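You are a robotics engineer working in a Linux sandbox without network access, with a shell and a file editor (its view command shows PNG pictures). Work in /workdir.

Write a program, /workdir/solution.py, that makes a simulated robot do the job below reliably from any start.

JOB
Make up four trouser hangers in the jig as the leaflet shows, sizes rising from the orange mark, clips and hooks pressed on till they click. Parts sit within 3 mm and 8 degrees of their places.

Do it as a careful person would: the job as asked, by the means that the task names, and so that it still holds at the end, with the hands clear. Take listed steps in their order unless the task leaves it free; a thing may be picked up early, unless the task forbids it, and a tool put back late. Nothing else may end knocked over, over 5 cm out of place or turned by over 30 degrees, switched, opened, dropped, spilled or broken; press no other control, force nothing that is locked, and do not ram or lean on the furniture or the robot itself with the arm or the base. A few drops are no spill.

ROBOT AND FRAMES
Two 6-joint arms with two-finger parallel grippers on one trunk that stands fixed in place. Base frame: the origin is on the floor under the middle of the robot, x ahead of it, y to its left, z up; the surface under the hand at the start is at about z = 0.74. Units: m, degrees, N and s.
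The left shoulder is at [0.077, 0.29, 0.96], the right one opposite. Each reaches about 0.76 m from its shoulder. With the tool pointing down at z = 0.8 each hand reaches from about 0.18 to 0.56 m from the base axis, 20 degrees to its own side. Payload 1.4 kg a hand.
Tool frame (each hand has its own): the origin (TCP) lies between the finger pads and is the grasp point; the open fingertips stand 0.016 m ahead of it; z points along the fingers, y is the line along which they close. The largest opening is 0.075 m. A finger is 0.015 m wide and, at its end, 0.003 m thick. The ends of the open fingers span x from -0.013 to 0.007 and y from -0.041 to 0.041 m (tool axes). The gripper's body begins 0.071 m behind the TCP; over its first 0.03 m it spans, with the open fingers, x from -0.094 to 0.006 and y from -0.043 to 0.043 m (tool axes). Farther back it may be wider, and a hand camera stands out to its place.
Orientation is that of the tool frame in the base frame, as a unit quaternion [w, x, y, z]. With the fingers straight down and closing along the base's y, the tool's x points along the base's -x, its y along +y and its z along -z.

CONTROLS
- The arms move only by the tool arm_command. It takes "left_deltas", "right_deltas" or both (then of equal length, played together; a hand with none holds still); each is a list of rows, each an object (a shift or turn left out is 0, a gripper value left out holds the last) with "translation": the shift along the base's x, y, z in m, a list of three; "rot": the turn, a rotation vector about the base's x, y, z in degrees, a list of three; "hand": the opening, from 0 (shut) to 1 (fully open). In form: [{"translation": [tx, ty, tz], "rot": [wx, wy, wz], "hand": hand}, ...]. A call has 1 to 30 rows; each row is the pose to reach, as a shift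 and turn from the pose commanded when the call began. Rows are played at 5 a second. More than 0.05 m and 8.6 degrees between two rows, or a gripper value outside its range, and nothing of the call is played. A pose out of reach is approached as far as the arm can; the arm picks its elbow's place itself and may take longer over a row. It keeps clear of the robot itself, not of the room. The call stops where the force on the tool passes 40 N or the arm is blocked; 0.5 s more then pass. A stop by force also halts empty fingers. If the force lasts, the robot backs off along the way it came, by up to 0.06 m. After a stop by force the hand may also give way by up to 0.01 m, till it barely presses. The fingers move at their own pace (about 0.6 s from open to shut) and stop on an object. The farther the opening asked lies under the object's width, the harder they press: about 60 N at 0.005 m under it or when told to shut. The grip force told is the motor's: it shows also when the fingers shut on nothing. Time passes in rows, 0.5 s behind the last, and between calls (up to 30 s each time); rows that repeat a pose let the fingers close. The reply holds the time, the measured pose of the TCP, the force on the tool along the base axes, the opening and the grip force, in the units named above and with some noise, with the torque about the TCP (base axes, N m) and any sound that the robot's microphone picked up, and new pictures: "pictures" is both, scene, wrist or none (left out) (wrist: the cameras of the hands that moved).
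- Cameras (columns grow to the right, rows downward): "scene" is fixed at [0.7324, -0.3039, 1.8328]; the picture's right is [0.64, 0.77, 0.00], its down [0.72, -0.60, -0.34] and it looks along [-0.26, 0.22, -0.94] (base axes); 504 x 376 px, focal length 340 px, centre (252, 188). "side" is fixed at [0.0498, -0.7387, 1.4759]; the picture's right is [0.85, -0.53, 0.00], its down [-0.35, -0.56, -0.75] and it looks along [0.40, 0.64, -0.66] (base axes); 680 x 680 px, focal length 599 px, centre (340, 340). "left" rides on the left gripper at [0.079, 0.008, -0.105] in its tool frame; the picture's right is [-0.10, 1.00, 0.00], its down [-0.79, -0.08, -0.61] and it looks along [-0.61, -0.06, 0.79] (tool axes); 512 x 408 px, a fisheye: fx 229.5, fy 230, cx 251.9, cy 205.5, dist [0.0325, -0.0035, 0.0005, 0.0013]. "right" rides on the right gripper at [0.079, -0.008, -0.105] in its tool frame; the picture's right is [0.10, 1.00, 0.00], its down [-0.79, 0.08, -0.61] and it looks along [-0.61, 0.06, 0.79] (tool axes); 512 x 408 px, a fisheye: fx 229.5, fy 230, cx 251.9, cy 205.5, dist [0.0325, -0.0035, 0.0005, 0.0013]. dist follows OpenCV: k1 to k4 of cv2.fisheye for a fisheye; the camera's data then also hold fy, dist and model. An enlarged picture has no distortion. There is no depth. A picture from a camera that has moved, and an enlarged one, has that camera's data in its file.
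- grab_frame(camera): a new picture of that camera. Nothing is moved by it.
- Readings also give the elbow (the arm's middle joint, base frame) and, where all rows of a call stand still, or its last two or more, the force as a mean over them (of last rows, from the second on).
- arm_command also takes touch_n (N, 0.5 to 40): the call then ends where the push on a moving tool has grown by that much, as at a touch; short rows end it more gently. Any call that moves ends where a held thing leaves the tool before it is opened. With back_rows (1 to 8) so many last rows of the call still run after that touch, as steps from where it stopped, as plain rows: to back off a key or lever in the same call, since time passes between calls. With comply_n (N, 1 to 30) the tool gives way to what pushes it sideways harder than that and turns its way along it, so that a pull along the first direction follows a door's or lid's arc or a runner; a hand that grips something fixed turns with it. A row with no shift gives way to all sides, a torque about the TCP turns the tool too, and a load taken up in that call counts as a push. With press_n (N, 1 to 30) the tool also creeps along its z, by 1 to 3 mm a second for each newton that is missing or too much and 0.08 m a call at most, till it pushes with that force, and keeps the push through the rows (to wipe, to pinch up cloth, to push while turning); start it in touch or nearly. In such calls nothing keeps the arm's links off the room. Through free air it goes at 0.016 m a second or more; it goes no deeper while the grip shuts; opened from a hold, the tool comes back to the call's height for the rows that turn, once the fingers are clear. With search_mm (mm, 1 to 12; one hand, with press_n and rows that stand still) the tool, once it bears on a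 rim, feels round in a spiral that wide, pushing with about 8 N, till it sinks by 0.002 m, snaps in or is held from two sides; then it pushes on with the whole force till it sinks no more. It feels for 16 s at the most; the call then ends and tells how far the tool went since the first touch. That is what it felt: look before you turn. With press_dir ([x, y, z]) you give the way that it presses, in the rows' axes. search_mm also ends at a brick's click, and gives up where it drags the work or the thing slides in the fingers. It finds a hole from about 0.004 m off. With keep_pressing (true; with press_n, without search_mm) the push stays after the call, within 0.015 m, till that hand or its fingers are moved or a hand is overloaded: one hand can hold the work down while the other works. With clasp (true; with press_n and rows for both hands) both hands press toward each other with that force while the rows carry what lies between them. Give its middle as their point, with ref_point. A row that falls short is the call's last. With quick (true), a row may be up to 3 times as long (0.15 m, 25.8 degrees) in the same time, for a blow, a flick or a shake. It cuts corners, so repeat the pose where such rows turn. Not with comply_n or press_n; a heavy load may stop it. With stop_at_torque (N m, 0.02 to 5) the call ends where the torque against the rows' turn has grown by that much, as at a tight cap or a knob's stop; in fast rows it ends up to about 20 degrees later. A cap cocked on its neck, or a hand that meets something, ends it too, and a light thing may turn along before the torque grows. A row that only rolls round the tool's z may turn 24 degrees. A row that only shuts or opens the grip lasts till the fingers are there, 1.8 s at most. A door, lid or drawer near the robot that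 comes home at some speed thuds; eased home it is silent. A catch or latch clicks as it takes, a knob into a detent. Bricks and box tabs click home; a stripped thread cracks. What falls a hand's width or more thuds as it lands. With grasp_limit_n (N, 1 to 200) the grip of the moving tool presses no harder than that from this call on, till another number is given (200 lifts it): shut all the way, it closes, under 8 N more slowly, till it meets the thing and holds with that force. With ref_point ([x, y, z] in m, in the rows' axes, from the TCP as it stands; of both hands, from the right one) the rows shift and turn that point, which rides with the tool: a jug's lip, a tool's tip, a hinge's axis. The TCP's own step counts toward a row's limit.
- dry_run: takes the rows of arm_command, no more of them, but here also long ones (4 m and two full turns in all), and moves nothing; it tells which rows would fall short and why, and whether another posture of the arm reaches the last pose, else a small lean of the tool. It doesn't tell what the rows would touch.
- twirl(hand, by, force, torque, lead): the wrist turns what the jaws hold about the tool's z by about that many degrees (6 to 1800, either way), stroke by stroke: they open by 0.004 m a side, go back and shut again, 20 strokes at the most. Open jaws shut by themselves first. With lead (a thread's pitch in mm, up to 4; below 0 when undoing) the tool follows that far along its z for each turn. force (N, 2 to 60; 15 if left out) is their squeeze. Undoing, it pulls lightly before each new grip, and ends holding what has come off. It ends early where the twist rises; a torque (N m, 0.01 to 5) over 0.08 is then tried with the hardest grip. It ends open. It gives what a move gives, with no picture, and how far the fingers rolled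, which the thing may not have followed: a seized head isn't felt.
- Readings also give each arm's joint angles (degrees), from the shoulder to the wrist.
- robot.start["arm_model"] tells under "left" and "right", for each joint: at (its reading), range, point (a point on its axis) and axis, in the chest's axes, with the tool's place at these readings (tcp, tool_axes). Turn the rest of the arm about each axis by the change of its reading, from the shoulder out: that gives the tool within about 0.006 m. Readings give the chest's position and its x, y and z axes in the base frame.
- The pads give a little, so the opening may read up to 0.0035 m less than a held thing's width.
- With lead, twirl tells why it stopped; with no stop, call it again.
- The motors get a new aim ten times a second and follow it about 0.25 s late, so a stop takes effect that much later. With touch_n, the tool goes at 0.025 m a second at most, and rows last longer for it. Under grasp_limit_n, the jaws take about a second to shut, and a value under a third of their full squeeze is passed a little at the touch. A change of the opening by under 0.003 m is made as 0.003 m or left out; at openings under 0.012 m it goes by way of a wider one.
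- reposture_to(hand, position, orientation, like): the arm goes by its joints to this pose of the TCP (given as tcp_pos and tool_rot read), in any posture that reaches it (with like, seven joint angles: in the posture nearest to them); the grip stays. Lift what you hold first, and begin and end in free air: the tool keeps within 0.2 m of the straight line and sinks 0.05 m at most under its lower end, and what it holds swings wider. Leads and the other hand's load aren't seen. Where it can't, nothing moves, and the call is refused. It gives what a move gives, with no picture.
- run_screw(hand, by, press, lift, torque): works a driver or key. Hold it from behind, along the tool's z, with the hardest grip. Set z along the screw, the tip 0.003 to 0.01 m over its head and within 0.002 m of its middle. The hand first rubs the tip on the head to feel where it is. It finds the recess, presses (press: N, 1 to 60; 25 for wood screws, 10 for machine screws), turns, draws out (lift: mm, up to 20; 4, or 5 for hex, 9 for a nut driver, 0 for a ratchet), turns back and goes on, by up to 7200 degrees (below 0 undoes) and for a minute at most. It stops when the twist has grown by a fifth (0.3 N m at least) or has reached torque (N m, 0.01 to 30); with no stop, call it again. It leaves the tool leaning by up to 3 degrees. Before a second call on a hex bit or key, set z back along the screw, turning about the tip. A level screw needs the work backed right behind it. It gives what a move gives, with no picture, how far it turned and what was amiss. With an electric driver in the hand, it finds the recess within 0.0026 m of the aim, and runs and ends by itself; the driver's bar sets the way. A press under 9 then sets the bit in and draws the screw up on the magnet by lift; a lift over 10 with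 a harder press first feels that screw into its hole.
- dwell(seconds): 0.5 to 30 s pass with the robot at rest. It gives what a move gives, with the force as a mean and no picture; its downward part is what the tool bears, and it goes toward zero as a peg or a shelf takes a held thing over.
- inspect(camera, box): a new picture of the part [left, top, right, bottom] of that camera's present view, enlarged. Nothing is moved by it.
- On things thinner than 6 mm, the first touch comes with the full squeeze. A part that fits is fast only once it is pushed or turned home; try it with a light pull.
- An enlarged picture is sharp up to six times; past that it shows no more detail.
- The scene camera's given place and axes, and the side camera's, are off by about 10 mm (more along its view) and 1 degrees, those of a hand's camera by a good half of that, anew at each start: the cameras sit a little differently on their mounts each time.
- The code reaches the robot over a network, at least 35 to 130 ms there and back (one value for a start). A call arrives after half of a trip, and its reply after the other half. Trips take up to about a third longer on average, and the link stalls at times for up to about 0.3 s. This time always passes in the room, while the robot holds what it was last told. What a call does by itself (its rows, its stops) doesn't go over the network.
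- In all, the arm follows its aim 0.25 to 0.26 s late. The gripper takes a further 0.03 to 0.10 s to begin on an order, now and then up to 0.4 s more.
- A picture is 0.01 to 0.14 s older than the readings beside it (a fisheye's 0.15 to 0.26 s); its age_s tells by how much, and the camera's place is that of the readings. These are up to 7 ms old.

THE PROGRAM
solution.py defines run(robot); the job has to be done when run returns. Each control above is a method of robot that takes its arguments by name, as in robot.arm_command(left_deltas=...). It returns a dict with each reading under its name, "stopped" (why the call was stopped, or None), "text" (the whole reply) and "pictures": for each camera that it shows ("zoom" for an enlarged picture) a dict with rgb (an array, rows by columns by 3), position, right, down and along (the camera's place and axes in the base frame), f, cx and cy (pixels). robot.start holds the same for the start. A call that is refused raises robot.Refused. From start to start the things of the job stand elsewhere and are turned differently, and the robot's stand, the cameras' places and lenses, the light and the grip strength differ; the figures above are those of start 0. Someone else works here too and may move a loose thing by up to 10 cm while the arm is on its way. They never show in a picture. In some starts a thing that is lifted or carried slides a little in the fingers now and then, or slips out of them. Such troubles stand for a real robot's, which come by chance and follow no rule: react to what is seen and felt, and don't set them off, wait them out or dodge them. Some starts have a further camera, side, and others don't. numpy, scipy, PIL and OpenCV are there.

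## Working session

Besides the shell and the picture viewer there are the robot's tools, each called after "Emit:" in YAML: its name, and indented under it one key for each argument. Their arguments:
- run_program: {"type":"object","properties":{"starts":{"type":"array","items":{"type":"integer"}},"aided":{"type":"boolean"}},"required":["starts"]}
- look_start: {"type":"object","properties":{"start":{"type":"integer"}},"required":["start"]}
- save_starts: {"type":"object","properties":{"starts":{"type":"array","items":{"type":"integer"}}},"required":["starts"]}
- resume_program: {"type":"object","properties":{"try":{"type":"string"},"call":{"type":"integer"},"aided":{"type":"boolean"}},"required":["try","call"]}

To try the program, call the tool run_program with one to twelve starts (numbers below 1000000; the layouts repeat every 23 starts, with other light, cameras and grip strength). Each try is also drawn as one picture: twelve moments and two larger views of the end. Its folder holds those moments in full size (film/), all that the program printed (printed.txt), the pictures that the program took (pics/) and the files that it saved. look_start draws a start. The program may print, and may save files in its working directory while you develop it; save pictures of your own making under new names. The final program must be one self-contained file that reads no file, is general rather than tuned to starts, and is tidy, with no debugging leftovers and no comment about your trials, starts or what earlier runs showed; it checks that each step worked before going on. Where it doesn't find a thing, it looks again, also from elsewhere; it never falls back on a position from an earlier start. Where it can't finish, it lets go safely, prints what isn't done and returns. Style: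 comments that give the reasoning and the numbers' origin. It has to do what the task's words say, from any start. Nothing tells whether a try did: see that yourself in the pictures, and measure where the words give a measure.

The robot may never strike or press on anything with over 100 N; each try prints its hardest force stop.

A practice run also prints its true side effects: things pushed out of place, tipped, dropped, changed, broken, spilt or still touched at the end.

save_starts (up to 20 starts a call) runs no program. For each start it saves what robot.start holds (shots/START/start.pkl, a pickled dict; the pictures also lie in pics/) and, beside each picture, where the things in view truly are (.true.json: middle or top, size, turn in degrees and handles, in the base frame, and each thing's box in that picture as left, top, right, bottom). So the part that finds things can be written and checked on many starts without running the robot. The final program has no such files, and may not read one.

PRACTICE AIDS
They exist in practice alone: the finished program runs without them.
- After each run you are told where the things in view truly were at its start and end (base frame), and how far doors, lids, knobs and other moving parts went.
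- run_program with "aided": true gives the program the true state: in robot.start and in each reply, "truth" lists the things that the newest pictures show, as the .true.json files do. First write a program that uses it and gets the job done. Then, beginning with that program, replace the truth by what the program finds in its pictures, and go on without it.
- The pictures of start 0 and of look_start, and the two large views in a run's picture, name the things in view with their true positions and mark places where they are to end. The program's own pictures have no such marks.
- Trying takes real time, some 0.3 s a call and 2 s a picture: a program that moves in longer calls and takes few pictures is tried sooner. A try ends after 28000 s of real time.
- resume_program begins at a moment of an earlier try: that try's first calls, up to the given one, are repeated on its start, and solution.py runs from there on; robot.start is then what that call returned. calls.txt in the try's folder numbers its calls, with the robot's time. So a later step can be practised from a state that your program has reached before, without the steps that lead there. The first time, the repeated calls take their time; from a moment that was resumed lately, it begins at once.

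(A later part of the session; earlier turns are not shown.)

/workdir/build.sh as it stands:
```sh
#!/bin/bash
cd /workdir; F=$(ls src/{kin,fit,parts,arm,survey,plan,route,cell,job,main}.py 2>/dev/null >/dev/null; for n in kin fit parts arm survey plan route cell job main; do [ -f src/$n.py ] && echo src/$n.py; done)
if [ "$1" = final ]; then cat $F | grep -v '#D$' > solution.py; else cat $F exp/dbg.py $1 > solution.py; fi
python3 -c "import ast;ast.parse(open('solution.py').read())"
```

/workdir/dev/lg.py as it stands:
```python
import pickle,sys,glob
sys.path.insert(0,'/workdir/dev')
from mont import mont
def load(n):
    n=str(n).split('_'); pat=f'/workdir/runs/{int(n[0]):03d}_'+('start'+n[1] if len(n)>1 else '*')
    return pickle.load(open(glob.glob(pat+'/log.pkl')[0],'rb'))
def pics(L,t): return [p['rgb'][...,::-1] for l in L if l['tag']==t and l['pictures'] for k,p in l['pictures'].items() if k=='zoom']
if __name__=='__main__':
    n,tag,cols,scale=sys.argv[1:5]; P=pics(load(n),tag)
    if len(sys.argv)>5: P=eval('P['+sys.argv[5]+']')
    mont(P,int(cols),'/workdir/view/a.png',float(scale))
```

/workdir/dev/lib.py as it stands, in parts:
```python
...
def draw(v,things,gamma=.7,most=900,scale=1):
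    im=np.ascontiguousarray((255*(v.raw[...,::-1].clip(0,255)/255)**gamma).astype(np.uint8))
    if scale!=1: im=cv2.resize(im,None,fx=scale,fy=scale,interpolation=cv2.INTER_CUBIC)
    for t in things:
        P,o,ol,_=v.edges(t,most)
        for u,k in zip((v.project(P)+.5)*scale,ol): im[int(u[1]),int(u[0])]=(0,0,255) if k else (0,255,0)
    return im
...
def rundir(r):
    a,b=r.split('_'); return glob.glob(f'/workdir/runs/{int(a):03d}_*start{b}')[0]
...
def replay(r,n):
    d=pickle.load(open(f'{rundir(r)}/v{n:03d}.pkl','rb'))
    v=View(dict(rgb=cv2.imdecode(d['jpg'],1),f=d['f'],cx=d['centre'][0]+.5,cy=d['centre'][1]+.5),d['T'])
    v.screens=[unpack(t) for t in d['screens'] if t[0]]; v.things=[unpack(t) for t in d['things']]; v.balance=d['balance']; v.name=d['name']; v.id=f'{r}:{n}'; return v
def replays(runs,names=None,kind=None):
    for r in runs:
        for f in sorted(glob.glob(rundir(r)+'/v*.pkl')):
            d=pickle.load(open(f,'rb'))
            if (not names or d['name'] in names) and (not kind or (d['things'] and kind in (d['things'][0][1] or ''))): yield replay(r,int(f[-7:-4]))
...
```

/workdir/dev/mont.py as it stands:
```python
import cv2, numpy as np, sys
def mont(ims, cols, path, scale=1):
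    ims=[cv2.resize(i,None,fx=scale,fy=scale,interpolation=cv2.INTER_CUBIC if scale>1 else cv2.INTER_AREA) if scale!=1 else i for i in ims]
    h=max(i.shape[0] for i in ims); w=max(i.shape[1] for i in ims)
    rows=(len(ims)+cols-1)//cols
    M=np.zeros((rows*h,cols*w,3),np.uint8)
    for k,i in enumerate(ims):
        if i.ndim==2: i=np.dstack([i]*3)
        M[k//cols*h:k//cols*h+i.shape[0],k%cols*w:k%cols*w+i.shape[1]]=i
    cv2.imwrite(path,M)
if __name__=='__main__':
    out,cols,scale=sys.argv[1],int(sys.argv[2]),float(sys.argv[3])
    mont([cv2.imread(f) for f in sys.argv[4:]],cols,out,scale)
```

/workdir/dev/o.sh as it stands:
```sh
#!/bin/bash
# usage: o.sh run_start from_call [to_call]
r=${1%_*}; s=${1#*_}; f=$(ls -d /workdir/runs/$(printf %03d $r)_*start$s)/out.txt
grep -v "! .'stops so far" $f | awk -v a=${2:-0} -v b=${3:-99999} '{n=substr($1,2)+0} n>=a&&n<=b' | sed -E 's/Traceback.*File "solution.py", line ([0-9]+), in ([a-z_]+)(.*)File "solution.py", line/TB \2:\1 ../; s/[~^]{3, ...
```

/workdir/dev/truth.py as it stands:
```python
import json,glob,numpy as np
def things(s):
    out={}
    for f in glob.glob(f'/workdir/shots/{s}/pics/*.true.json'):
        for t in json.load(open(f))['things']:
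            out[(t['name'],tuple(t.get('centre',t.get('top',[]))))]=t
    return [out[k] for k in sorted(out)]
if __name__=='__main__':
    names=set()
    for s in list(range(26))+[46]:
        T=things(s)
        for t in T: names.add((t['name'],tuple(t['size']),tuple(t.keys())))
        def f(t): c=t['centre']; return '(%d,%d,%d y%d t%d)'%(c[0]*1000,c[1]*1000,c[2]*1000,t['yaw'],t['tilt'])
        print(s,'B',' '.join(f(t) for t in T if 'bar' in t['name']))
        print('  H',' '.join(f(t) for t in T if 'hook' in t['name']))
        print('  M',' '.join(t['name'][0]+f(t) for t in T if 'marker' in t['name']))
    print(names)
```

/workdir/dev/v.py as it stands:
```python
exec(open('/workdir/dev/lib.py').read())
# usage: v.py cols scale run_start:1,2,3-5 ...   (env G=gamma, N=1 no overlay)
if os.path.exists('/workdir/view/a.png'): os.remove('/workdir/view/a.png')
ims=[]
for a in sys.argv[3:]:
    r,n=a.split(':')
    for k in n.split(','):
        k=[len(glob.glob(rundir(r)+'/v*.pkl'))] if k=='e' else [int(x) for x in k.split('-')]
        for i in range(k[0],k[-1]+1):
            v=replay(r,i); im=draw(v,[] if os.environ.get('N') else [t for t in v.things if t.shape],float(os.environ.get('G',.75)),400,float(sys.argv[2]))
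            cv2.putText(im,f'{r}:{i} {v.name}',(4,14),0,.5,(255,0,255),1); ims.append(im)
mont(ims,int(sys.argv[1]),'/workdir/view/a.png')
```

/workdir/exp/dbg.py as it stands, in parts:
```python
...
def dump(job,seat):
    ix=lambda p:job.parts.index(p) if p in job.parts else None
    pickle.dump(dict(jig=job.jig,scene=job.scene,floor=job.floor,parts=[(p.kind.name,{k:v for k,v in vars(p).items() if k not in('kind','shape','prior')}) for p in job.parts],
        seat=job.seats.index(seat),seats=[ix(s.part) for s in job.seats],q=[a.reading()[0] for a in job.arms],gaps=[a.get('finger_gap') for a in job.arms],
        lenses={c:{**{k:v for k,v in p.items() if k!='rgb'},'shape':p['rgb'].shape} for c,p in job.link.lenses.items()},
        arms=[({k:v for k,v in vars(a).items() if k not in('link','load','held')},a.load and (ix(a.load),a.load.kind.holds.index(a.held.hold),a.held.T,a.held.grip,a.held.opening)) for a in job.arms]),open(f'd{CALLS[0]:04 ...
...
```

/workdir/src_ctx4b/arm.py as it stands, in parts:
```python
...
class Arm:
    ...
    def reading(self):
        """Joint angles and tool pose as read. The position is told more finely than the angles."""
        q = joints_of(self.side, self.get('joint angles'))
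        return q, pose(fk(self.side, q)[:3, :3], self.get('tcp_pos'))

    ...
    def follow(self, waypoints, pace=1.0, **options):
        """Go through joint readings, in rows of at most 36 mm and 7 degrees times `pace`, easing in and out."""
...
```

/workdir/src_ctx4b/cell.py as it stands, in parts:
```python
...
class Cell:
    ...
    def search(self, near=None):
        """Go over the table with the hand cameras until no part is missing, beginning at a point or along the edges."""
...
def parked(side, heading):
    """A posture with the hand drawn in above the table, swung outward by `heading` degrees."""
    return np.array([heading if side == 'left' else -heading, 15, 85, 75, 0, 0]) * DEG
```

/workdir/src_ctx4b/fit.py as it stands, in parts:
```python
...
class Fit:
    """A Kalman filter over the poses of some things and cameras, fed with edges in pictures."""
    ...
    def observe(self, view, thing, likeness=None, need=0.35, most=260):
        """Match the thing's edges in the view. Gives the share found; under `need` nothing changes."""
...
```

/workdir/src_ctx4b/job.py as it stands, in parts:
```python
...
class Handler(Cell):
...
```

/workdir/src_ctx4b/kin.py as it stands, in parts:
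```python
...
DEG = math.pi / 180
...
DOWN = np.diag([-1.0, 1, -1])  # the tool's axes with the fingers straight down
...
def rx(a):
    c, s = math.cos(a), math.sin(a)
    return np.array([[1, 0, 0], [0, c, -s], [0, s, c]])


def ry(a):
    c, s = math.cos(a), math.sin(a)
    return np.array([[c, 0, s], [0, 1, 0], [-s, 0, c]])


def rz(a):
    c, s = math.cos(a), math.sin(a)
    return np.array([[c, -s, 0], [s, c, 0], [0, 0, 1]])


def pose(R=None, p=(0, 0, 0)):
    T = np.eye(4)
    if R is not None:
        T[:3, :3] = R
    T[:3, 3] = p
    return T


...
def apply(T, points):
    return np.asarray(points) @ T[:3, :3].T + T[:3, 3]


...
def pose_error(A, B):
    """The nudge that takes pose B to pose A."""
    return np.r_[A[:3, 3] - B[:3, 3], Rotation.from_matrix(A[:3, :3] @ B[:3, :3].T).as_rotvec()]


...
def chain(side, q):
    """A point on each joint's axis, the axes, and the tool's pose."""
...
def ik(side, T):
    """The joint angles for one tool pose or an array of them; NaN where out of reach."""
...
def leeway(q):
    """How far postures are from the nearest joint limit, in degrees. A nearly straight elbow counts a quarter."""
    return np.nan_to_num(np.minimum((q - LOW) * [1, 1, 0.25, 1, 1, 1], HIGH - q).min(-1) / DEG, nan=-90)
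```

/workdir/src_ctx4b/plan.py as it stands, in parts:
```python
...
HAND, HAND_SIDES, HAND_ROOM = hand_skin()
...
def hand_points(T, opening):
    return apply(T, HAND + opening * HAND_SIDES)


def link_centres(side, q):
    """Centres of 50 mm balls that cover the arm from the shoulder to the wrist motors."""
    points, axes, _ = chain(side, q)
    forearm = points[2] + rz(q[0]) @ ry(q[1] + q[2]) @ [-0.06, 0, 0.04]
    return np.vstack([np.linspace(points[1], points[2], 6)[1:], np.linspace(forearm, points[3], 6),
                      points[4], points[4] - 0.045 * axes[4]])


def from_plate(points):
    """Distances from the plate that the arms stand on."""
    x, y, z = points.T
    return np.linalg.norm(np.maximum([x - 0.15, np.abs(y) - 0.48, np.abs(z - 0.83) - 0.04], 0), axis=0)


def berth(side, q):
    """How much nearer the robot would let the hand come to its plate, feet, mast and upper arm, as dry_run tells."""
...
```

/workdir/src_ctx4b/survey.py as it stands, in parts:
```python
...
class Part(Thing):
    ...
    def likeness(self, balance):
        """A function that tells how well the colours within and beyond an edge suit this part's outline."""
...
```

View /workdir/view/a.png

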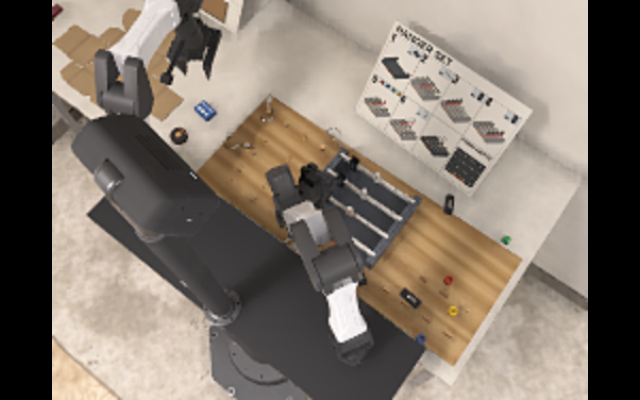

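```bash
cd /workdir && cat > exp/g2.py <<'E'
def main(robot):
    c=Handler(robot); dice=np.random.default_rng(int(abs(robot.start['left_tcp_pos'][0])*1e5))
    for a in c.arms: a.follow([parked(a.side,80)])
    for a,op in zip(c.arms,(.02,.07) if dice.random()<.5 else (.07,.02)):
        a.follow([parked(a.side,0)+np.array([0,15,0,-15,0,0])*DEG],opening=op); n=0; s=1 if a.side=='left' else -1
        while n<200:
            if n%2: R=Rotation.random(random_state=int(dice.integers(1e6))).as_matrix()
            else: R=rz(dice.uniform(-110,110)*DEG)@ry(-dice.uniform(20,80)*DEG)@rx(dice.normal()*8*DEG)@DOWN
            y,z=s*dice.uniform(-.3,.5),dice.uniform(.77,1.0)
            Ts=np.array([pose(R,(x,y,z)) for x in np.arange(.55,.05,-.004)])
            q=ik(a.side,Ts); ok=leeway(q)>1
            if ok.sum()<12: continue
            b=np.array([min(berth(a.side,k),from_plate(link_centres(a.side,k)[6:]).min()-.05) if o else np.nan for k,o in zip(q[::2],ok[::2])]).repeat(2)[:len(q)]
            if not (b>.05).any() or not (b<.0).any(): continue
            i=np.nonzero(b>.05)[0][-1]; Ts=Ts[i:i+30]; ok=ok[i:i+30]
            Ts=Ts[:np.argmin(ok) if not ok.all() else 30]
            if len(Ts)<12: continue
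            n+=1; o=a.reading()[1]
            try: t=robot.dry_run(**{a.side+'_deltas':[{'translation':d[:3].tolist(),'rot':(d[3:]/DEG).tolist()} for d in (pose_error(T,o) for T in Ts)]})['text']
            except robot.Refused as e: t='REF '+str(e)
            KEEP.append((a.side,op,Ts,t))
        a.follow([parked(a.side,80)])
E
./build.sh exp/g2.py
```

```text
(no output)
```

Emit:
run_program:
  starts: [0]

```text
start 0: the program ran to its end; ended at 57 s after 406 calls; force stops 0; side effects: none; picture: runs/027_start0/film.png
truly, at the start (base frame, m): hanger bar middle [0.385, 0.255, 0.768], turned -90.0 degrees; yellow size marker middle [0.651, -0.236, 0.757], turned 93.0 degrees; hanger bar middle [0.437, 0.255, 0.768], turned -90.0 degrees; green size marker middle [0.318, -0.187, 0.75], turned 100.0 degrees; hanger bar middle [0.489, 0.255, 0.768], turned -90.0 degrees; blue size marker middle [0.564, -0.311, 0.757], turned -67.0 degrees; hanger bar middle [0.348, 0.313, 0.768], turned 91.0 degrees; red size marker middle [0.679, -0.193, 0.757], turned -35.0 degrees; trouser clip middle [0.53, -0.216, 0.758], turned -116.0 degrees; trouser clip middle [0.651, -0.463, 0.757], turned -43.0 degrees; swivel hook middle [0.609, 0.203, 0.755], turned -144.0 degrees; trouser clip middle [0.331, -0.029, 0.755], turned 53.0 degrees; trouser clip middle [0.52, -0.341, 0.758], turned -49.0 degrees; swivel hook middle [0.349, 0.099, 0.755], turned -13.0 degrees; trouser clip middle [0.417, -0.46, 0.757], turned -170.0 degrees; trouser clip middle [0.439, -0.319, 0.758], turned 173.0 degrees
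truly, at the end (base frame, m): hanger bar middle [0.385, 0.255, 0.768], turned -90.0 degrees; yellow size marker middle [0.651, -0.236, 0.757], turned 93.0 degrees; hanger bar middle [0.437, 0.255, 0.768], turned -90.0 degrees; green size marker middle [0.318, -0.187, 0.75], turned 100.0 degrees; hanger bar middle [0.489, 0.255, 0.768], turned -90.0 degrees; blue size marker middle [0.564, -0.311, 0.757], turned -67.0 degrees; hanger bar middle [0.348, 0.313, 0.768], turned 91.0 degrees; red size marker middle [0.679, -0.193, 0.757], turned -35.0 degrees; trouser clip middle [0.53, -0.216, 0.758], turned -116.0 degrees; trouser clip middle [0.651, -0.463, 0.757], turned -43.0 degrees; swivel hook middle [0.609, 0.203, 0.755], turned -144.0 degrees; trouser clip middle [0.331, -0.029, 0.755], turned 53.0 degrees; trouser clip middle [0.52, -0.341, 0.758], turned -49.0 degrees; swivel hook middle [0.349, 0.099, 0.755], turned -13.0 degrees; trouser clip middle [0.417, -0.46, 0.757], turned -170.0 degrees; trouser clip middle [0.439, -0.319, 0.758], turned 173.0 degrees
```

```bash
cd /workdir && cat > dev/g3.py <<'E'
from lib import *
import re,collections
np.set_printoptions(precision=0)
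D=pickle.load(open(rundir('27_0')+'/keep.pkl','rb'))
print(D[3][3][:400])
B=[];C=collections.Counter()
for side,op,Ts,t in D:
    m=re.search(r"row (\d+): the arm would ([^;)]*)",t); C[m and (m[2],m[1]=='1')]+=1
    if m and int(m[1])>1 and 'body' in m[2]:
        k=int(m[1])-1; B.append((side,op,ik(side,(Ts[k]+Ts[k-1])/2)))
print(C); pickle.dump(B,open('/workdir/dev/berth.pkl','wb'))
G=collections.defaultdict(list)
for side,op,q in B:
    J,_,T=chain(side,q); P=hand_points(T,op); L=link_centres(side,q)[5:]
    def ob(P):
        x,y,z=P.T; return np.array([from_plate(P),np.hypot(np.hypot(x-.06,abs(y)-.3),np.maximum(z-.96,0))-.058,np.hypot(np.maximum(x,0),y)-.062])
    a,b=ob(P),ob(L)-.035
    if a.min()<b.min():
        o,i=np.unravel_index(a.argmin(),a.shape); h=HAND[i]; n='cam' if h[0]>.05 else 'fing' if h[2]>-.0705 else 'palm' if h[2]>-.111 else 'motor'
        G[o,n].append(a.min())
    else: o,i=np.unravel_index(b.argmin(),b.shape); G[o,'link%d'%i].append(b.min()+.035)
for k in sorted(G): print(k,len(G[k]),np.percentile(G[k],[0,25,50,75,90,100])*1000)
E
cd dev; python3 g3.py
```

```text
left hand would fall short: row 17, 18, 19, 20, 21, 22, 23, 24, 25, 26, 27, 28, 29, 30 (row 17: the arm would meet the robot's body; short by 0.004 m and 0.0 degrees; no clear posture reaches the last pose from here)
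Counter({("meet the robot's body", False): 220, None: 176, ('meet the other arm', False): 4})
(np.int64(0), 'cam') 63 [ 0.  0.  4.  8. 10. 13.]
(np.int64(0), 'fing') 70 [ 0.  5.  9. 11. 12. 15.]
(np.int64(0), 'link2') 1 [46. 46. 46. 46. 46. 46.]
(np.int64(0), 'link4') 1 [56. 56. 56. 56. 56. 56.]
(np.int64(0), 'link5') 2 [43. 47. 52. 56. 58. 60.]
(np.int64(0), 'link6') 1 [24. 24. 24. 24. 24. 24.]
(np.int64(0), 'link7') 2 [34. 35. 36. 38. 38. 39.]
(np.int64(0), 'motor') 2 [1. 2. 3. 4. 5. 5.]
(np.int64(0), 'palm') 25 [ 0.  3.  5.  9. 11. 13.]
(np.int64(1), 'cam') 36 [-22. -10.   3.   7.  10.  18.]
(np.int64(1), 'fing') 3 [-13.  -4.   5.   7.   9.   9.]
(np.int64(1), 'link6') 4 [33. 34. 35. 36. 37. 38.]
(np.int64(1), 'motor') 1 [9. 9. 9. 9. 9. 9.]
(np.int64(1), 'palm') 9 [-18.  -5.   0.   2.   3.   6.]
```

```bash
cd /workdir && W=140 dev/o.sh 25_8 790 811; W=140 dev/o.sh 25_7 472 2000 | grep -v "robot's body" | grep -E 'TROUB|===|thud|pop|jig' | awk '{k=$3 $4 $5 $6; if(k!=p) print; p=k}' | head -40
```

```text
c790 p163 press 16 [-3.4 -0 -6.8] [2.1 0.5 9.1]
c791 p163 ! ['heard: snap']
c791 p163 press 20 [-3.6 0.6 -8.5] [2.7 0.8 12.1]
c795 p163 after hook [67 68] [0.6 0.8 0.3] [0.1 0.6 1.4]
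c795 p164 seated True 1.0 1.5 1
c795 p164 === hook 2
c797 p164 examine hook [71 70] [0.5 -0.5 -0.1] at [154.4 374.7 0.1] [1 0.1 0.1]
c797 p165 route pass 5.5 L hold[0 20 76] w4 y50 l29 t0
c799 p165 pre hook [65 66] [0.3 1.2 1] [0.5 0.8 0.2]
c802 p166 closed 0.0046 0.004 [-0.7 0.6 -0.3 0.3 -0.1 0] [-0.5 -0.5 0.8]
c804 p166 held hook [55 55] [0 0.9 0.4] [0.9 0.9 -0.3]
c804 p167 step pass 3.4 R hold[0 0 26] w15
c807 p167 offer hook [15 29] [0 0 0] [0 0 0]
c807 p168 TROUBLE the part is not seen in the other hand hand_over
c808 p168 held hook [23 17] [0 0 0] [0 0 0]
c810 p169 step pass 3.5 R hold[0 0 26] w15
c480 p117 TROUBLE the hand did not get to its grasp close_on<pick<take_up
c507 p123 TROUBLE a clip is not where it was pick<take_up
c520 p126 TROUBLE the hand did not get to its grasp close_on<pick<take_up
c569 p136 TROUBLE a clip is not where it was pick<take_up
c582 p139 TROUBLE the hand did not get to its grasp close_on<pick<take_up
c619 p146 TROUBLE the right arm fell short travel<travel<pick<take_up
c625 p148 TROUBLE a clip is not where it was pick<take_up
c638 p151 TROUBLE the hand did not get to its grasp close_on<pick<take_up
c662 p156 jig right 0.76 [0 0.6 0.5 0 -0.3 0.3] 2
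c680 p160 === red marker
c690 p163 jig right 0.63 [-0.1 -1.2 -1.8 -0.2 -0 -0.1] 3
c704 p167 === blue marker
c714 p170 jig right 0.44 [0.2 1 0.3 0 -0 0.1] 1
c739 p174 === green marker
c750 p177 jig right 0.64 [0.6 -0.3 -0.1 -0 -0.1 -0.1] 0
c791 p181 === yellow marker
c802 p184 jig right 0.5 [-0.1 0.2 0.5 -0 -0.2 -0.1] 1
c825 p188 === hook 4
c847 p193 jig right 0.54 [0.2 -1 -0.7 0.2 0.2 -0.1] 1
c872 p197 === hook 3
c894 p202 jig right 0.58 [0.1 -0.7 -0.4 0 0.2 -0.1] 1
c914 p206 === hook 2
c935 p211 jig right 0.3 [0 0 0 0 0 0] 0
c986 p214 TROUBLE a hook does not go in thread<fit
c990 p215 jig right 0.73 [1.1 -0.2 -0.4 -0.1 0 0.1] 1
c1019 p219 TROUBLE a hook is not in its seat fit
c1087 p223 TROUBLE the left arm fell short travel<look_down<search<recover<cope
c1133 p226 TROUBLE a hook is not where it was pick<take_up
c1180 p227 TROUBLE the right arm fell short travel<look_down<examine<take_up
c1190 p229 TROUBLE the hand did not get to its grasp close_on<pick<take_up
c1233 p237 jig right 0.23 [0 0 0 0 0 0] 0
c1260 p241 TROUBLE a hook is not in its seat fit
c1308 p244 TROUBLE no hand can take a hook as it lies take_up
```

```bash
cd /workdir && W=130 dev/o.sh 25_7 930 1019 | grep -v "robot's body"; python3 dev/v.py 5 0.55 25_8:166-168 25_7:210,212,213,216-218
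```

```text
c930 p210 closed 0.0135 0.015 [-0.2 0.1 -0.9 -0.4 -0.1 0.2] [0.1 -0.2 0.7]
c933 p210 held hook [71 73] [-1.2 0.2 0.8] [0.5 -0.6 2.5]
c933 p211 step fit 1.3 R hold[0 0 26] w15 y-1 l63 t0
c935 p211 jig right 0.3 [0 0 0 0 0 0] 0
c936 p212 held hook [72 72] [0.6 -0 0.1] [-0.2 -0.1 -0.3]
c937 p213 target green marker [57 63] [-2.3 0.9 -0.3] [-0 0.1 0]
c942 p214 hop [0 0 0] [0.3 -0.4 -0] -0.7 [-1.7 -1.1 5.8]
c951 p214 hop [-0.8 0.7 0] [-0.3 1.2 0] -0.6 [-1.5 -0.8 6.0]
c960 p214 hop [-1.1 -0.4 0] [-0.8 -0.3 -0.1] -0.2 [-2.2 -0.6 5.3]
c969 p214 hop [1.2 0.8 -0] [0.8 0.1 0] -0.6 [-1.7 -2.0 5.4]
c976 p214 hop [0.2 -1.8 0] [0.8 -1.2 -0] -0.5 [-1.9 -0.5 6.0]
c985 p214 hop [-1.8 0.7 0] [-3.1 1.2 -0.1] -0.2 [-5.4 -1.4 7.8]
c986 p214 TROUBLE a hook does not go in thread<fit
c987 p214 held hook [72 71] [-0.2 0 -0.3] [-0.2 1.1 -0.4]
c988 p215 step fit 1.3 R hold[0 0 26] w15 y0 l64 t0
c990 p215 jig right 0.73 [1.1 -0.2 -0.4 -0.1 0 0.1] 1
c991 p216 held hook [72 74] [0.7 -0 0.3] [0.3 -0 0.1]
c992 p217 target green marker [49 72] [-1 0.1 -1] [-0.2 3.7 0]
c1000 p218 hop [0 0 0] [-0.9 -0 0.1] -7.3 [-0.5 0.2 -0.1]
c1001 p218 down [-0.3 0.5 1.6 0.2 -0.1 -0] [0.3 -0.1 1.0]
c1002 p218 press 4 [-0.4 0.2 -0.3] [1.5 0.2 1.7]
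c1003 p218 press 8 [-0.9 0.4 -1.5] [1.7 1.3 5.1]
c1004 p218 press 12 [-1.2 0.6 -1.9] [2.6 0.3 6.5]
c1005 p218 press 16 [-1.2 0.6 -1.8] [2.3 0.0 5.5]
c1006 p218 press 20 [-1.2 0.6 -1.8] [2.3 0.2 6.0]
c1007 p218 press 24 [-1.3 0.6 -1.8] [2.4 0.5 6.5]
c1008 p218 press 28 [-1.2 0.6 -1.8] [1.8 1.3 6.5]
c1009 p218 press 32 [-1.2 0.6 -1.8] [2.3 0.1 6.3]
c1010 p218 press 36 [-1.3 0.6 -1.8] [3.4 0.9 7.4]
c1011 p218 press 40 [-1.3 0.6 -1.8] [0.9 -0.4 7.3]
c1012 p218 press 44 [-1.3 0.6 -1.8] [1.4 1.3 5.9]
c1013 p218 press 48 [-1.3 0.6 -1.8] [1.9 0.5 6.3]
c1014 p218 press 52 [-1.3 0.6 -1.8] [1.4 0.3 5.6]
c1015 p218 press 56 [-1.3 0.6 -1.8] [2.2 0.4 6.1]
c1019 p218 after hook [1 6] [0 0 0] [0 0 0]
c1019 p219 seated False 0.0 0.0 0
c1019 p219 TROUBLE a hook is not in its seat fit
```

View /workdir/view/a.png

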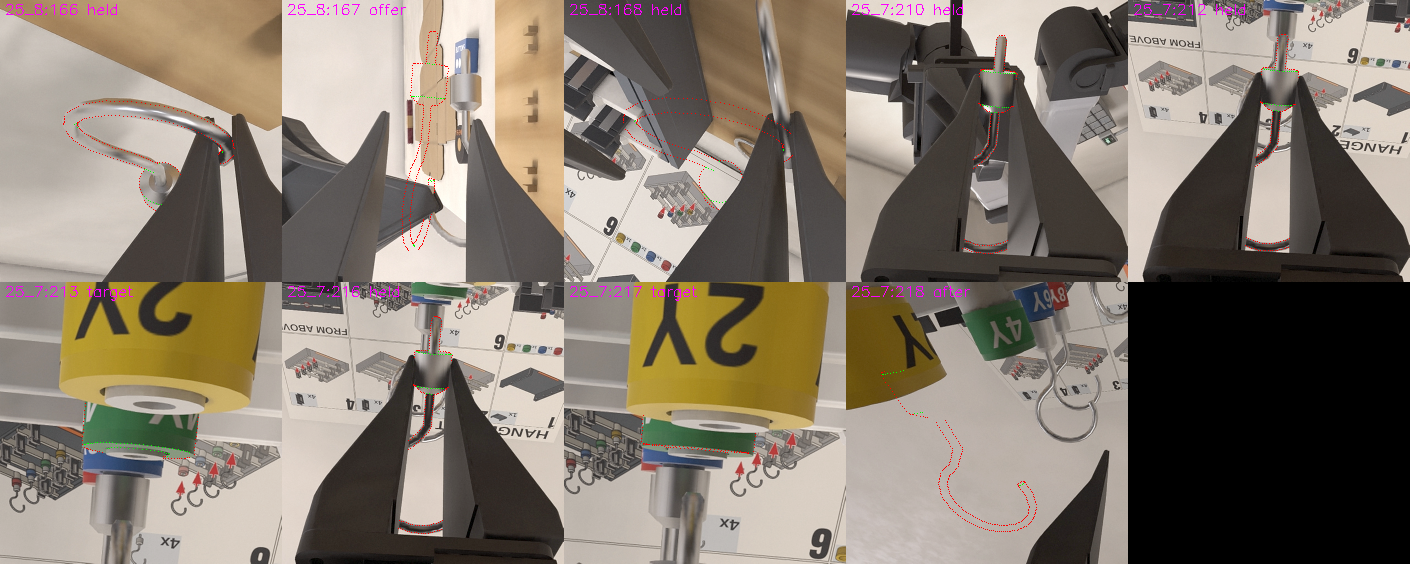

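```bash
cd /workdir
grep -c "robot's body" runs/025_start7/out.txt; W=110 dev/o.sh 25_7 1005 1006;  W=140 dev/o.sh 25_2 60 3000 | grep -E 'TROUB|===|thud|pop|jig|route|examine|pre |closed' | awk '{k=$3 $4 $5 $6; if(k!=p) print; p=k}' | sed -n 1,34p
```

```text
59
c1005 p218 ! ["right row 1 (row 1: meet the robot's body; short by 0.01 m and 3.0 degrees)"]
c1005 p218 press 16 [-1.2 0.6 -1.8] [2.3 0.0 5.5]
c1006 p218 ! ["right row 1 (row 1: meet the robot's body; short by 0.011 m and 3.0 degrees)"]
c1006 p218 press 20 [-1.2 0.6 -1.8] [2.3 0.2 6.0]
c98 p16 === bring out bar 20
c100 p16 examine bar [54 54] [1.2 2.4 1] at [183 231.8 1.1] [-1 0 0.1]
c100 p17 TROUBLE no hand can take a bar as it lies take_up<bring_out
c104 p17 examine bar [55 56] [0.7 1.2 -0.2] at [183.7 233 1] [-1 0.1 0.1]
c104 p18 TROUBLE no hand can take a bar as it lies take_up<bring_out
c108 p18 examine bar [57 57] [0.1 -3 0.8] at [183.8 230 1.8] [-1 0.1 0.1]
c108 p19 TROUBLE no hand can take a bar as it lies take_up<bring_out
c110 p19 === bring out clip 20
c112 p19 examine clip [59 59 30 30] [1.6 -0.2 -0.9] at [155.6 -98.6 6.6] [-1 -0 -0.2]
c112 p20 route lay 16.1 R hold[0 0 45] w22 y-15 l37 t18
c114 p20 pre clip [63 64] [3.7 -0.3 0.4] [-0.3 -0.1 -0.1]
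c118 p21 closed 0.0223 0.022 [3.1 2.4 5.1 0.5 -0.8 0] [-2.9 -1.3 0.7]
c124 p22 === bar 4
c126 p22 examine bar [82 82] [-1.3 2.5 0.2] at [-146.1 292.5 10.5] [-0 0 1]
c126 p23 route fit 1.5 L hold[0 0 32] w12 y-29 l45 t0
c128 p23 pre bar [74 74] [1.3 0.1 0.6] [0.3 -0.9 0]
c131 p24 closed 0.0101 0.012 [0.5 -0.4 0.6 0.1 -0.3 0.2] [0.4 0.4 0.2]
c135 p25 jig left 0.67 [0 1 0.6 0 0.1 0.2] 1
c143 p28 === bar 3
c145 p28 examine bar [76 75] [-1 3.6 0.8] at [-41.6 293.8 10.9] [-0 0 1]
c145 p29 route fit 0.7 L hold[0 0 32] w12 y-29 l35 t0
c147 p29 pre bar [80 79] [0.2 -1.3 -0.1] [0.7 -0.5 -0.2]
c149 p30 closed 0.0101 0.012 [0.6 0.2 -0.6 -0.3 -0.3 0.1] [-1.2 1.2 2.3]
c153 p31 jig left 0.54 [0 0.6 0.1 -0.1 0 0.2] 1
c162 p34 === bar 2
c164 p34 examine bar [68 68] [0.1 1.3 1.2] at [11.5 291.5 11.4] [-0 -0 1]
c164 p35 route fit 0.3 L hold[0 0 32] w12 y-29 l29 t1
c166 p35 pre bar [83 83] [-0.5 -1.2 0] [-0.2 0.3 -0.4]
c169 p36 closed 0.0101 0.012 [0.8 -1.1 -0.6 -0.1 -0.2 -0.5] [-0.6 0.3 0.7]
c174 p37 jig left 0.6 [0.5 0.1 0.6 -0 0 0] 0
c183 p40 === bar 1
c185 p40 examine bar [60 54] [0.4 1 0] at [184.2 231 1.8] [-1 0.1 0.2]
c185 p41 route pass 10.5 L hold[0 0 32] w12 y1 l50 t10
c187 p41 pre bar [28 40] [8.4 -2.3 -3.4] [-0 7.6 -1.1]
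```

```bash
cd /workdir && cat dev/p3.py dev/p4.py; cat > dev/sv.py <<'E'
from lib import *
ims=[draw(v,v.things[:-1]) for v in replays(sys.argv[1:],['survey'])]
cv2.imwrite('/workdir/view/a.png',cv2.resize(np.vstack(ims),None,fx=.8,fy=.8,interpolation=cv2.INTER_AREA))
E
python3 dev/sv.py 25_2
```

```text
__name__='x'; exec(open('/workdir/dev/p1.py').read())
dice=np.random.default_rng(0)
for s in eval(sys.argv[1]):
    J,P=layout(s); o=''; t0=time.time(); job=Job(R_); job.jig,job.parts,job.seats=J,P,seats_of(J)
    for p in P:
        own=[x for x in job.seats if x.kind is p.kind]
        cost=job.pick_cost(p,Space(J,[Part(x.kind,x.T) for x in job.seats[:job.seats.index(own[-1])]],p))
        if cost>4 and(cost==20 or job.pick_cost(p,Space(J,[],p))<cost-1.5):
            r=job.route(p,own[0]); st=r.first_grasp(p.T,must_lay=True); o+=' out:'+p.kind.name[:2]+'%.0f'%st.cost
            if st.what: p.T=come_to_rest(p.kind,r.by_table(st.grasp).place,J)
    for n,seat in enumerate(job.seats):
        o+=' |'*(n%4==0); C=[p for p in job.loose() if p.kind is seat.kind]
        if not C: o+=' none'; continue
        p=min(C,key=lambda p:job.pick_cost(p,job.space(p))); o+=' '
        for k in range(3):
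            r=job.route(p,seat); st=r.first_grasp(p.T)
            if not st.what: o+='FAIL'; break
            o+=st.grasp.arm.side[0].upper()+{'fit':'','pass':'p','lay':'~'}[st.what]+'%.0f'%st.cost
            if st.what!='lay': break
            p.T=come_to_rest(p.kind,r.by_table(st.grasp).place,J)
        p.T=seat.T; seat.part=p
    print(s,o,'t',round(time.time()-t0),flush=True)
exec(open('/workdir/dev/lib.py').read())
def say(*a,**k): pass
exec(''.join(open('/workdir/exp/dbg.py').read().partition('def desc')[1:]).split('_call=')[0])
def mkarms():
    A=[]
    for s in('left','right'):
        a=Arm.__new__(Arm); a.side=s; a.errors=np.zeros(21); a.load=None; A.append(a)
    return A
if __name__=='__main__':
  arms=mkarms()
  for jx,jy in((.38,-.085),(.48,.065),(.53,.115),(.53,.015)):
    J=pose(None,(jx,jy,.749)); S=seats_of(J)
    for i in range(16,20):
        sp=Space(J,[Part(s.kind,s.T) for s in S[:i]]); r=Route(arms,HOOKS,S[i].T,sp,[],np.random.default_rng(0))
        print(jx,jy,S[i].name)
        for a in arms:
            G=list(grasps(a,HOOKS,S[i].T,sp,fitting=True,each=4))
            print('   ',a.side[0],len(G),' '.join('%s:%.1f'%(''.join(desc(g).split()[-3:-1]),g.cost) for g in sorted(G,key=lambda g:g.cost)[::max(1,len(G)//9)]))
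```

View /workdir/view/a.png

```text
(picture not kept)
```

```bash
cd /workdir && grep -E 'examine bar' runs/02[2-5]*/out.txt | awk -F'[][]' '{split($4,a," "); if(a[1]>5||a[1]<-5) print}' | cut -c6-110 | awk 'NR%3==0' | head -6; W=130 dev/o.sh 25_2 188 260 | grep -E 'route|pre |closed|TROU' | head -12; python3 dev/v.py 2 1 25_2:40,41
```

```text
025_start2/out.txt:c197 p44 examine bar [21 55] [-11.9 0.3 4.2] at [183.7 232.2 1.4] [-1 0 0.1]
025_start2/out.txt:c215 p50 examine bar [53 55] [-7.2 0.5 1.8] at [184.9 232.3 -0.3] [-1 0 0.1]
025_start2/out.txt:c233 p56 examine bar [52 57] [-7.7 -1.2 3.1] at [182.8 230.9 1.9] [-1 0.1 0.1]
025_start2/out.txt:c251 p62 examine bar [53 56] [-6.5 -0.6 2.2] at [184.1 231.5 0.8] [-1 0 0.1]
025_start2/out.txt:c269 p68 examine bar [52 55] [-9.1 1 3.4] at [183 231 1.8] [-1 0.1 0.1]
025_start2/out.txt:c287 p74 examine bar [55 58] [-8.5 -1.1 3.4] at [182.7 230.9 2.2] [-1 0 0.1]
c191 p43 route pass 13.2 L hold[0 0 32] w12 y0 l50 t10
c193 p43 pre bar [26 42] [10.2 1.6 -1.7] [1.6 5.2 -0.2]
c193 p44 TROUBLE a pose is out of reach joints_for<line<close_on<pick<take_up
c197 p45 route pass 15.0 L hold[0 0 32] w12 y-4 l48 t4
c199 p45 pre bar [30 44] [9.1 -3.1 -3.3] [0.7 3.2 -0.7]
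c199 p46 TROUBLE a pose is out of reach joints_for<line<close_on<pick<take_up
c203 p47 route pass 16.9 L hold[0 0 32] w12 y-1 l49 t8
c205 p47 pre bar [31 42] [6.7 -3.4 -2.6] [-0.3 2.9 -2.2]
c205 p48 TROUBLE a pose is out of reach joints_for<line<close_on<pick<take_up
c209 p49 route pass 19.7 L hold[0 0 32] w12 y-3 l48 t4
c211 p49 pre bar [39 48] [8.6 -0.7 -3.2] [0.6 0.4 -0.1]
c211 p50 TROUBLE a pose is out of reach joints_for<line<close_on<pick<take_up
```

View /workdir/view/a.png

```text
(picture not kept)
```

```bash
cd /workdir && grep -B2 -A1 'left the tool' runs/0*/out.txt | cut -c6-130 | head -24; cat > dev/q4.py <<'E'
from lib import *
from multiprocessing import Pool
def say(*a,**k): pass
def one(r):
    out=[]
    for v in replays([r],['held','pre','offer','target','after']):
        p=v.things[0]
        if p.prior0 is None: continue
        T,cov=p.prior0[:2]
        # undo the widening where the wide try had won
        s=np.sqrt(np.linalg.eigvalsh(cov[3:,3:]).max())/DEG
        if any(abs(s-3*k)<.01 for k in dict(held=(4,1.5,.7),pre=(.7,1.5),offer=(2,),target=(.5,),after=(1,4))[v.name]): cov=cov/9
        res=[]
        for w in (1,9):
            e=Part(p.kind,T,cov*w); f=Fit(e); q=f.observe(v,e,e.likeness(v.balance),need=.05)
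            d=pose_error(e.T,T); res.append((q,f.support,math.sqrt(d@np.linalg.solve(cov,d)),e.T))
        gap=np.linalg.norm(apply(res[0][3],p.shape.corners)-apply(res[1][3],p.shape.corners),axis=1).max()
        out.append((v.id,v.name,p.kind.name,res,gap))
    return out
if __name__=='__main__':
    R=[d.split('/')[-1].replace('start','').lstrip('0') for d in glob.glob('/workdir/runs/02[2-5]_*')]
    pickle.dump(sum(Pool(4).map(one,R),[]),open('/workdir/dev/refits.pkl','wb'))
E
cd dev; nproc; OMP_NUM_THREADS=1 python3 q4.py; python3 - <<'E'
import pickle,numpy as np,collections
D=pickle.load(open('/workdir/dev/refits.pkl','rb')); print(len(D))
G=collections.defaultdict(list)
for i,n,k,r,g in D: G[n,k[-4:]].append(r[0][:3])
for k in sorted(G): print(*k,len(G[k]),'q',np.percentile(np.array(G[k])[:,0],[3,50]).round(2),'sup',np.percentile(np.array(G[k])[:,1],[3,50]).round(2),end=' | ')
print()
for i,n,k,r,g in D:
    if g>.003 and r[1][0]>r[0][0]+.04 and not (i.startswith('25_2') or i.startswith('25_8') and int(i[5:])>166): print(i,n,k[-4:],*['%d/%d/%.1f'%(100*a,100*b,c) for a,b,c,_ in r],round(g*1000),end=' | ')
E
```

```text
018_start3/out.txt-c59 p16 held left 0.71 [ 0.7 -0.4 0.4] [-0.6 -2.9 -1.2]
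018_start3/out.txt-c59 p17 step fit 0.0 left hold[ 0. 0. 32.] w12 yaw-27 lean22 tilt0
018_start3/out.txt:c60 p17 ! ['stopped in row 4 (left hand): the held thing left the tool; the commanded pose is now the meas
018_start3/out.txt-c60 p17 short [22.5 32.6 98.2 33.4 20.2 48.1] [-26.6 46.1 66.9 43.6 1.4 -1.1] [ 9.8 27.6 98. 35.9 16.2 36.
2
811
after bar 31 q [0.58 0.86] sup [0.44 0.64] | after clip 51 q [0.52 0.77] sup [0.35 0.45] | after hook 14 q [0.06 0.69] sup [0.05 0.64] | after rker 16 q [0.56 0.83] sup [0.51 0.66] | held bar 72 q [0.51 0.77] sup [0.38 0.55] | held clip 163 q [0.46 0.71] sup [0.31 0.44] | held hook 90 q [0.09 0.66] sup [0.09 0.6 ] | held rker 37 q [0.53 0.73] sup [0.45 0.58] | offer bar 2 q [0.61 0.69] sup [0.5  0.51] | offer clip 34 q [0.6  0.73] sup [0.32 0.39] | offer hook 39 q [0.08 0.2 ] sup [0.08 0.18] | pre bar 53 q [0.13 0.7 ] sup [0.08 0.51] | pre clip 81 q [0.05 0.69] sup [0.   0.44] | pre hook 21 q [0.04 0.59] sup [0.03 0.56] | pre rker 18 q [0.72 0.8 ] sup [0.61 0.67] | target bar 71 q [0.55 0.82] sup [0.42 0.6 ] | target rker 18 q [0.25 0.65] sup [0.24 0.58] | 
25_8:153 held hook 18/16/3.2 28/25/4.6 11 | 25_1:16 pre bar 44/41/3.3 56/48/6.7 7 | 25_1:17 held bar 52/43/4.5 59/48/5.3 9 | 25_1:22 pre bar 55/50/2.3 66/60/6.4 6 | 25_1:25 held bar 53/46/1.4 61/53/4.0 5 | 25_1:137 pre clip 3/0/0.0 13/5/7.0 11 | 25_5:88 held clip 49/39/4.1 55/25/6.3 15 | 25_7:208 held hook 27/24/3.2 45/40/9.5 10 | 25_7:218 after hook 1/0/0.0 6/6/6.8 12 | 25_7:222 pre hook 2/0/0.0 7/6/6.3 10 | 25_7:240 after hook 12/13/2.0 18/17/7.2 18 | 25_0:74 target bar 58/44/1.8 65/53/6.3 3 | 25_0:127 target bar 7/18/0.7 79/58/8.7 3 | 25_0:156 held hook 52/50/2.9 61/56/5.2 4 | 25_3:130 pre clip 21/0/2.6 41/0/13.4 14 | 
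```

```bash
cd /workdir && cat > dev/q5.py <<'E'
from lib import *
def say(*a,**k): pass
ims=[]
for r,n in (('25_3',93),('25_5',88),('25_7',208),('25_1',16),('25_1',22),('25_0',127),('25_8',153),('25_3',130)):
    v=replay(r,n); p=v.things[0]; T,cov=p.prior0[:2]
    s=np.sqrt(np.linalg.eigvalsh(cov[3:,3:]).max())/DEG
    if any(abs(s-3*k)<.01 for k in dict(held=(4,1.5,.7),pre=(.7,1.5),offer=(2,),target=(.5,),after=(1,4))[v.name]): cov=cov/9
    o=[];E=[]
    for w in (.1,1,9):
        e=Part(p.kind,T,cov*w); f=Fit(e); q=f.observe(v,e,e.likeness(v.balance),need=.05); d=pose_error(e.T,T)
        o.append('%d/%d/%.1f'%(100*q,100*f.support,math.sqrt(d@np.linalg.solve(cov,d)))); E.append(((q+f.support)/2-.04*len(E),e))
    print(r,n,*o)
    im=draw(v,[max(E,key=lambda e:e[0])[1]]); ims.append(cv2.resize(im,(340,340),interpolation=cv2.INTER_AREA))
cv2.imwrite('/workdir/view/a.png',np.vstack([np.hstack(ims[:4]),np.hstack(ims[4:])]))
E
cd dev; python3 q5.py
```

```text
25_3 93 43/38/0.2 46/44/0.4 48/19/6.2
25_5 88 38/28/0.6 49/39/4.1 55/25/6.3
25_7 208 15/14/0.7 27/24/3.2 45/40/9.5
25_1 16 28/32/0.9 44/41/3.3 56/48/6.7
25_1 22 55/51/1.0 55/50/2.3 66/60/6.4
25_0 127 6/17/0.5 7/18/0.7 79/58/8.7
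25_8 153 8/7/0.3 18/16/3.2 28/25/4.6
25_3 130 8/0/0.4 21/0/2.6 41/0/13.4
```

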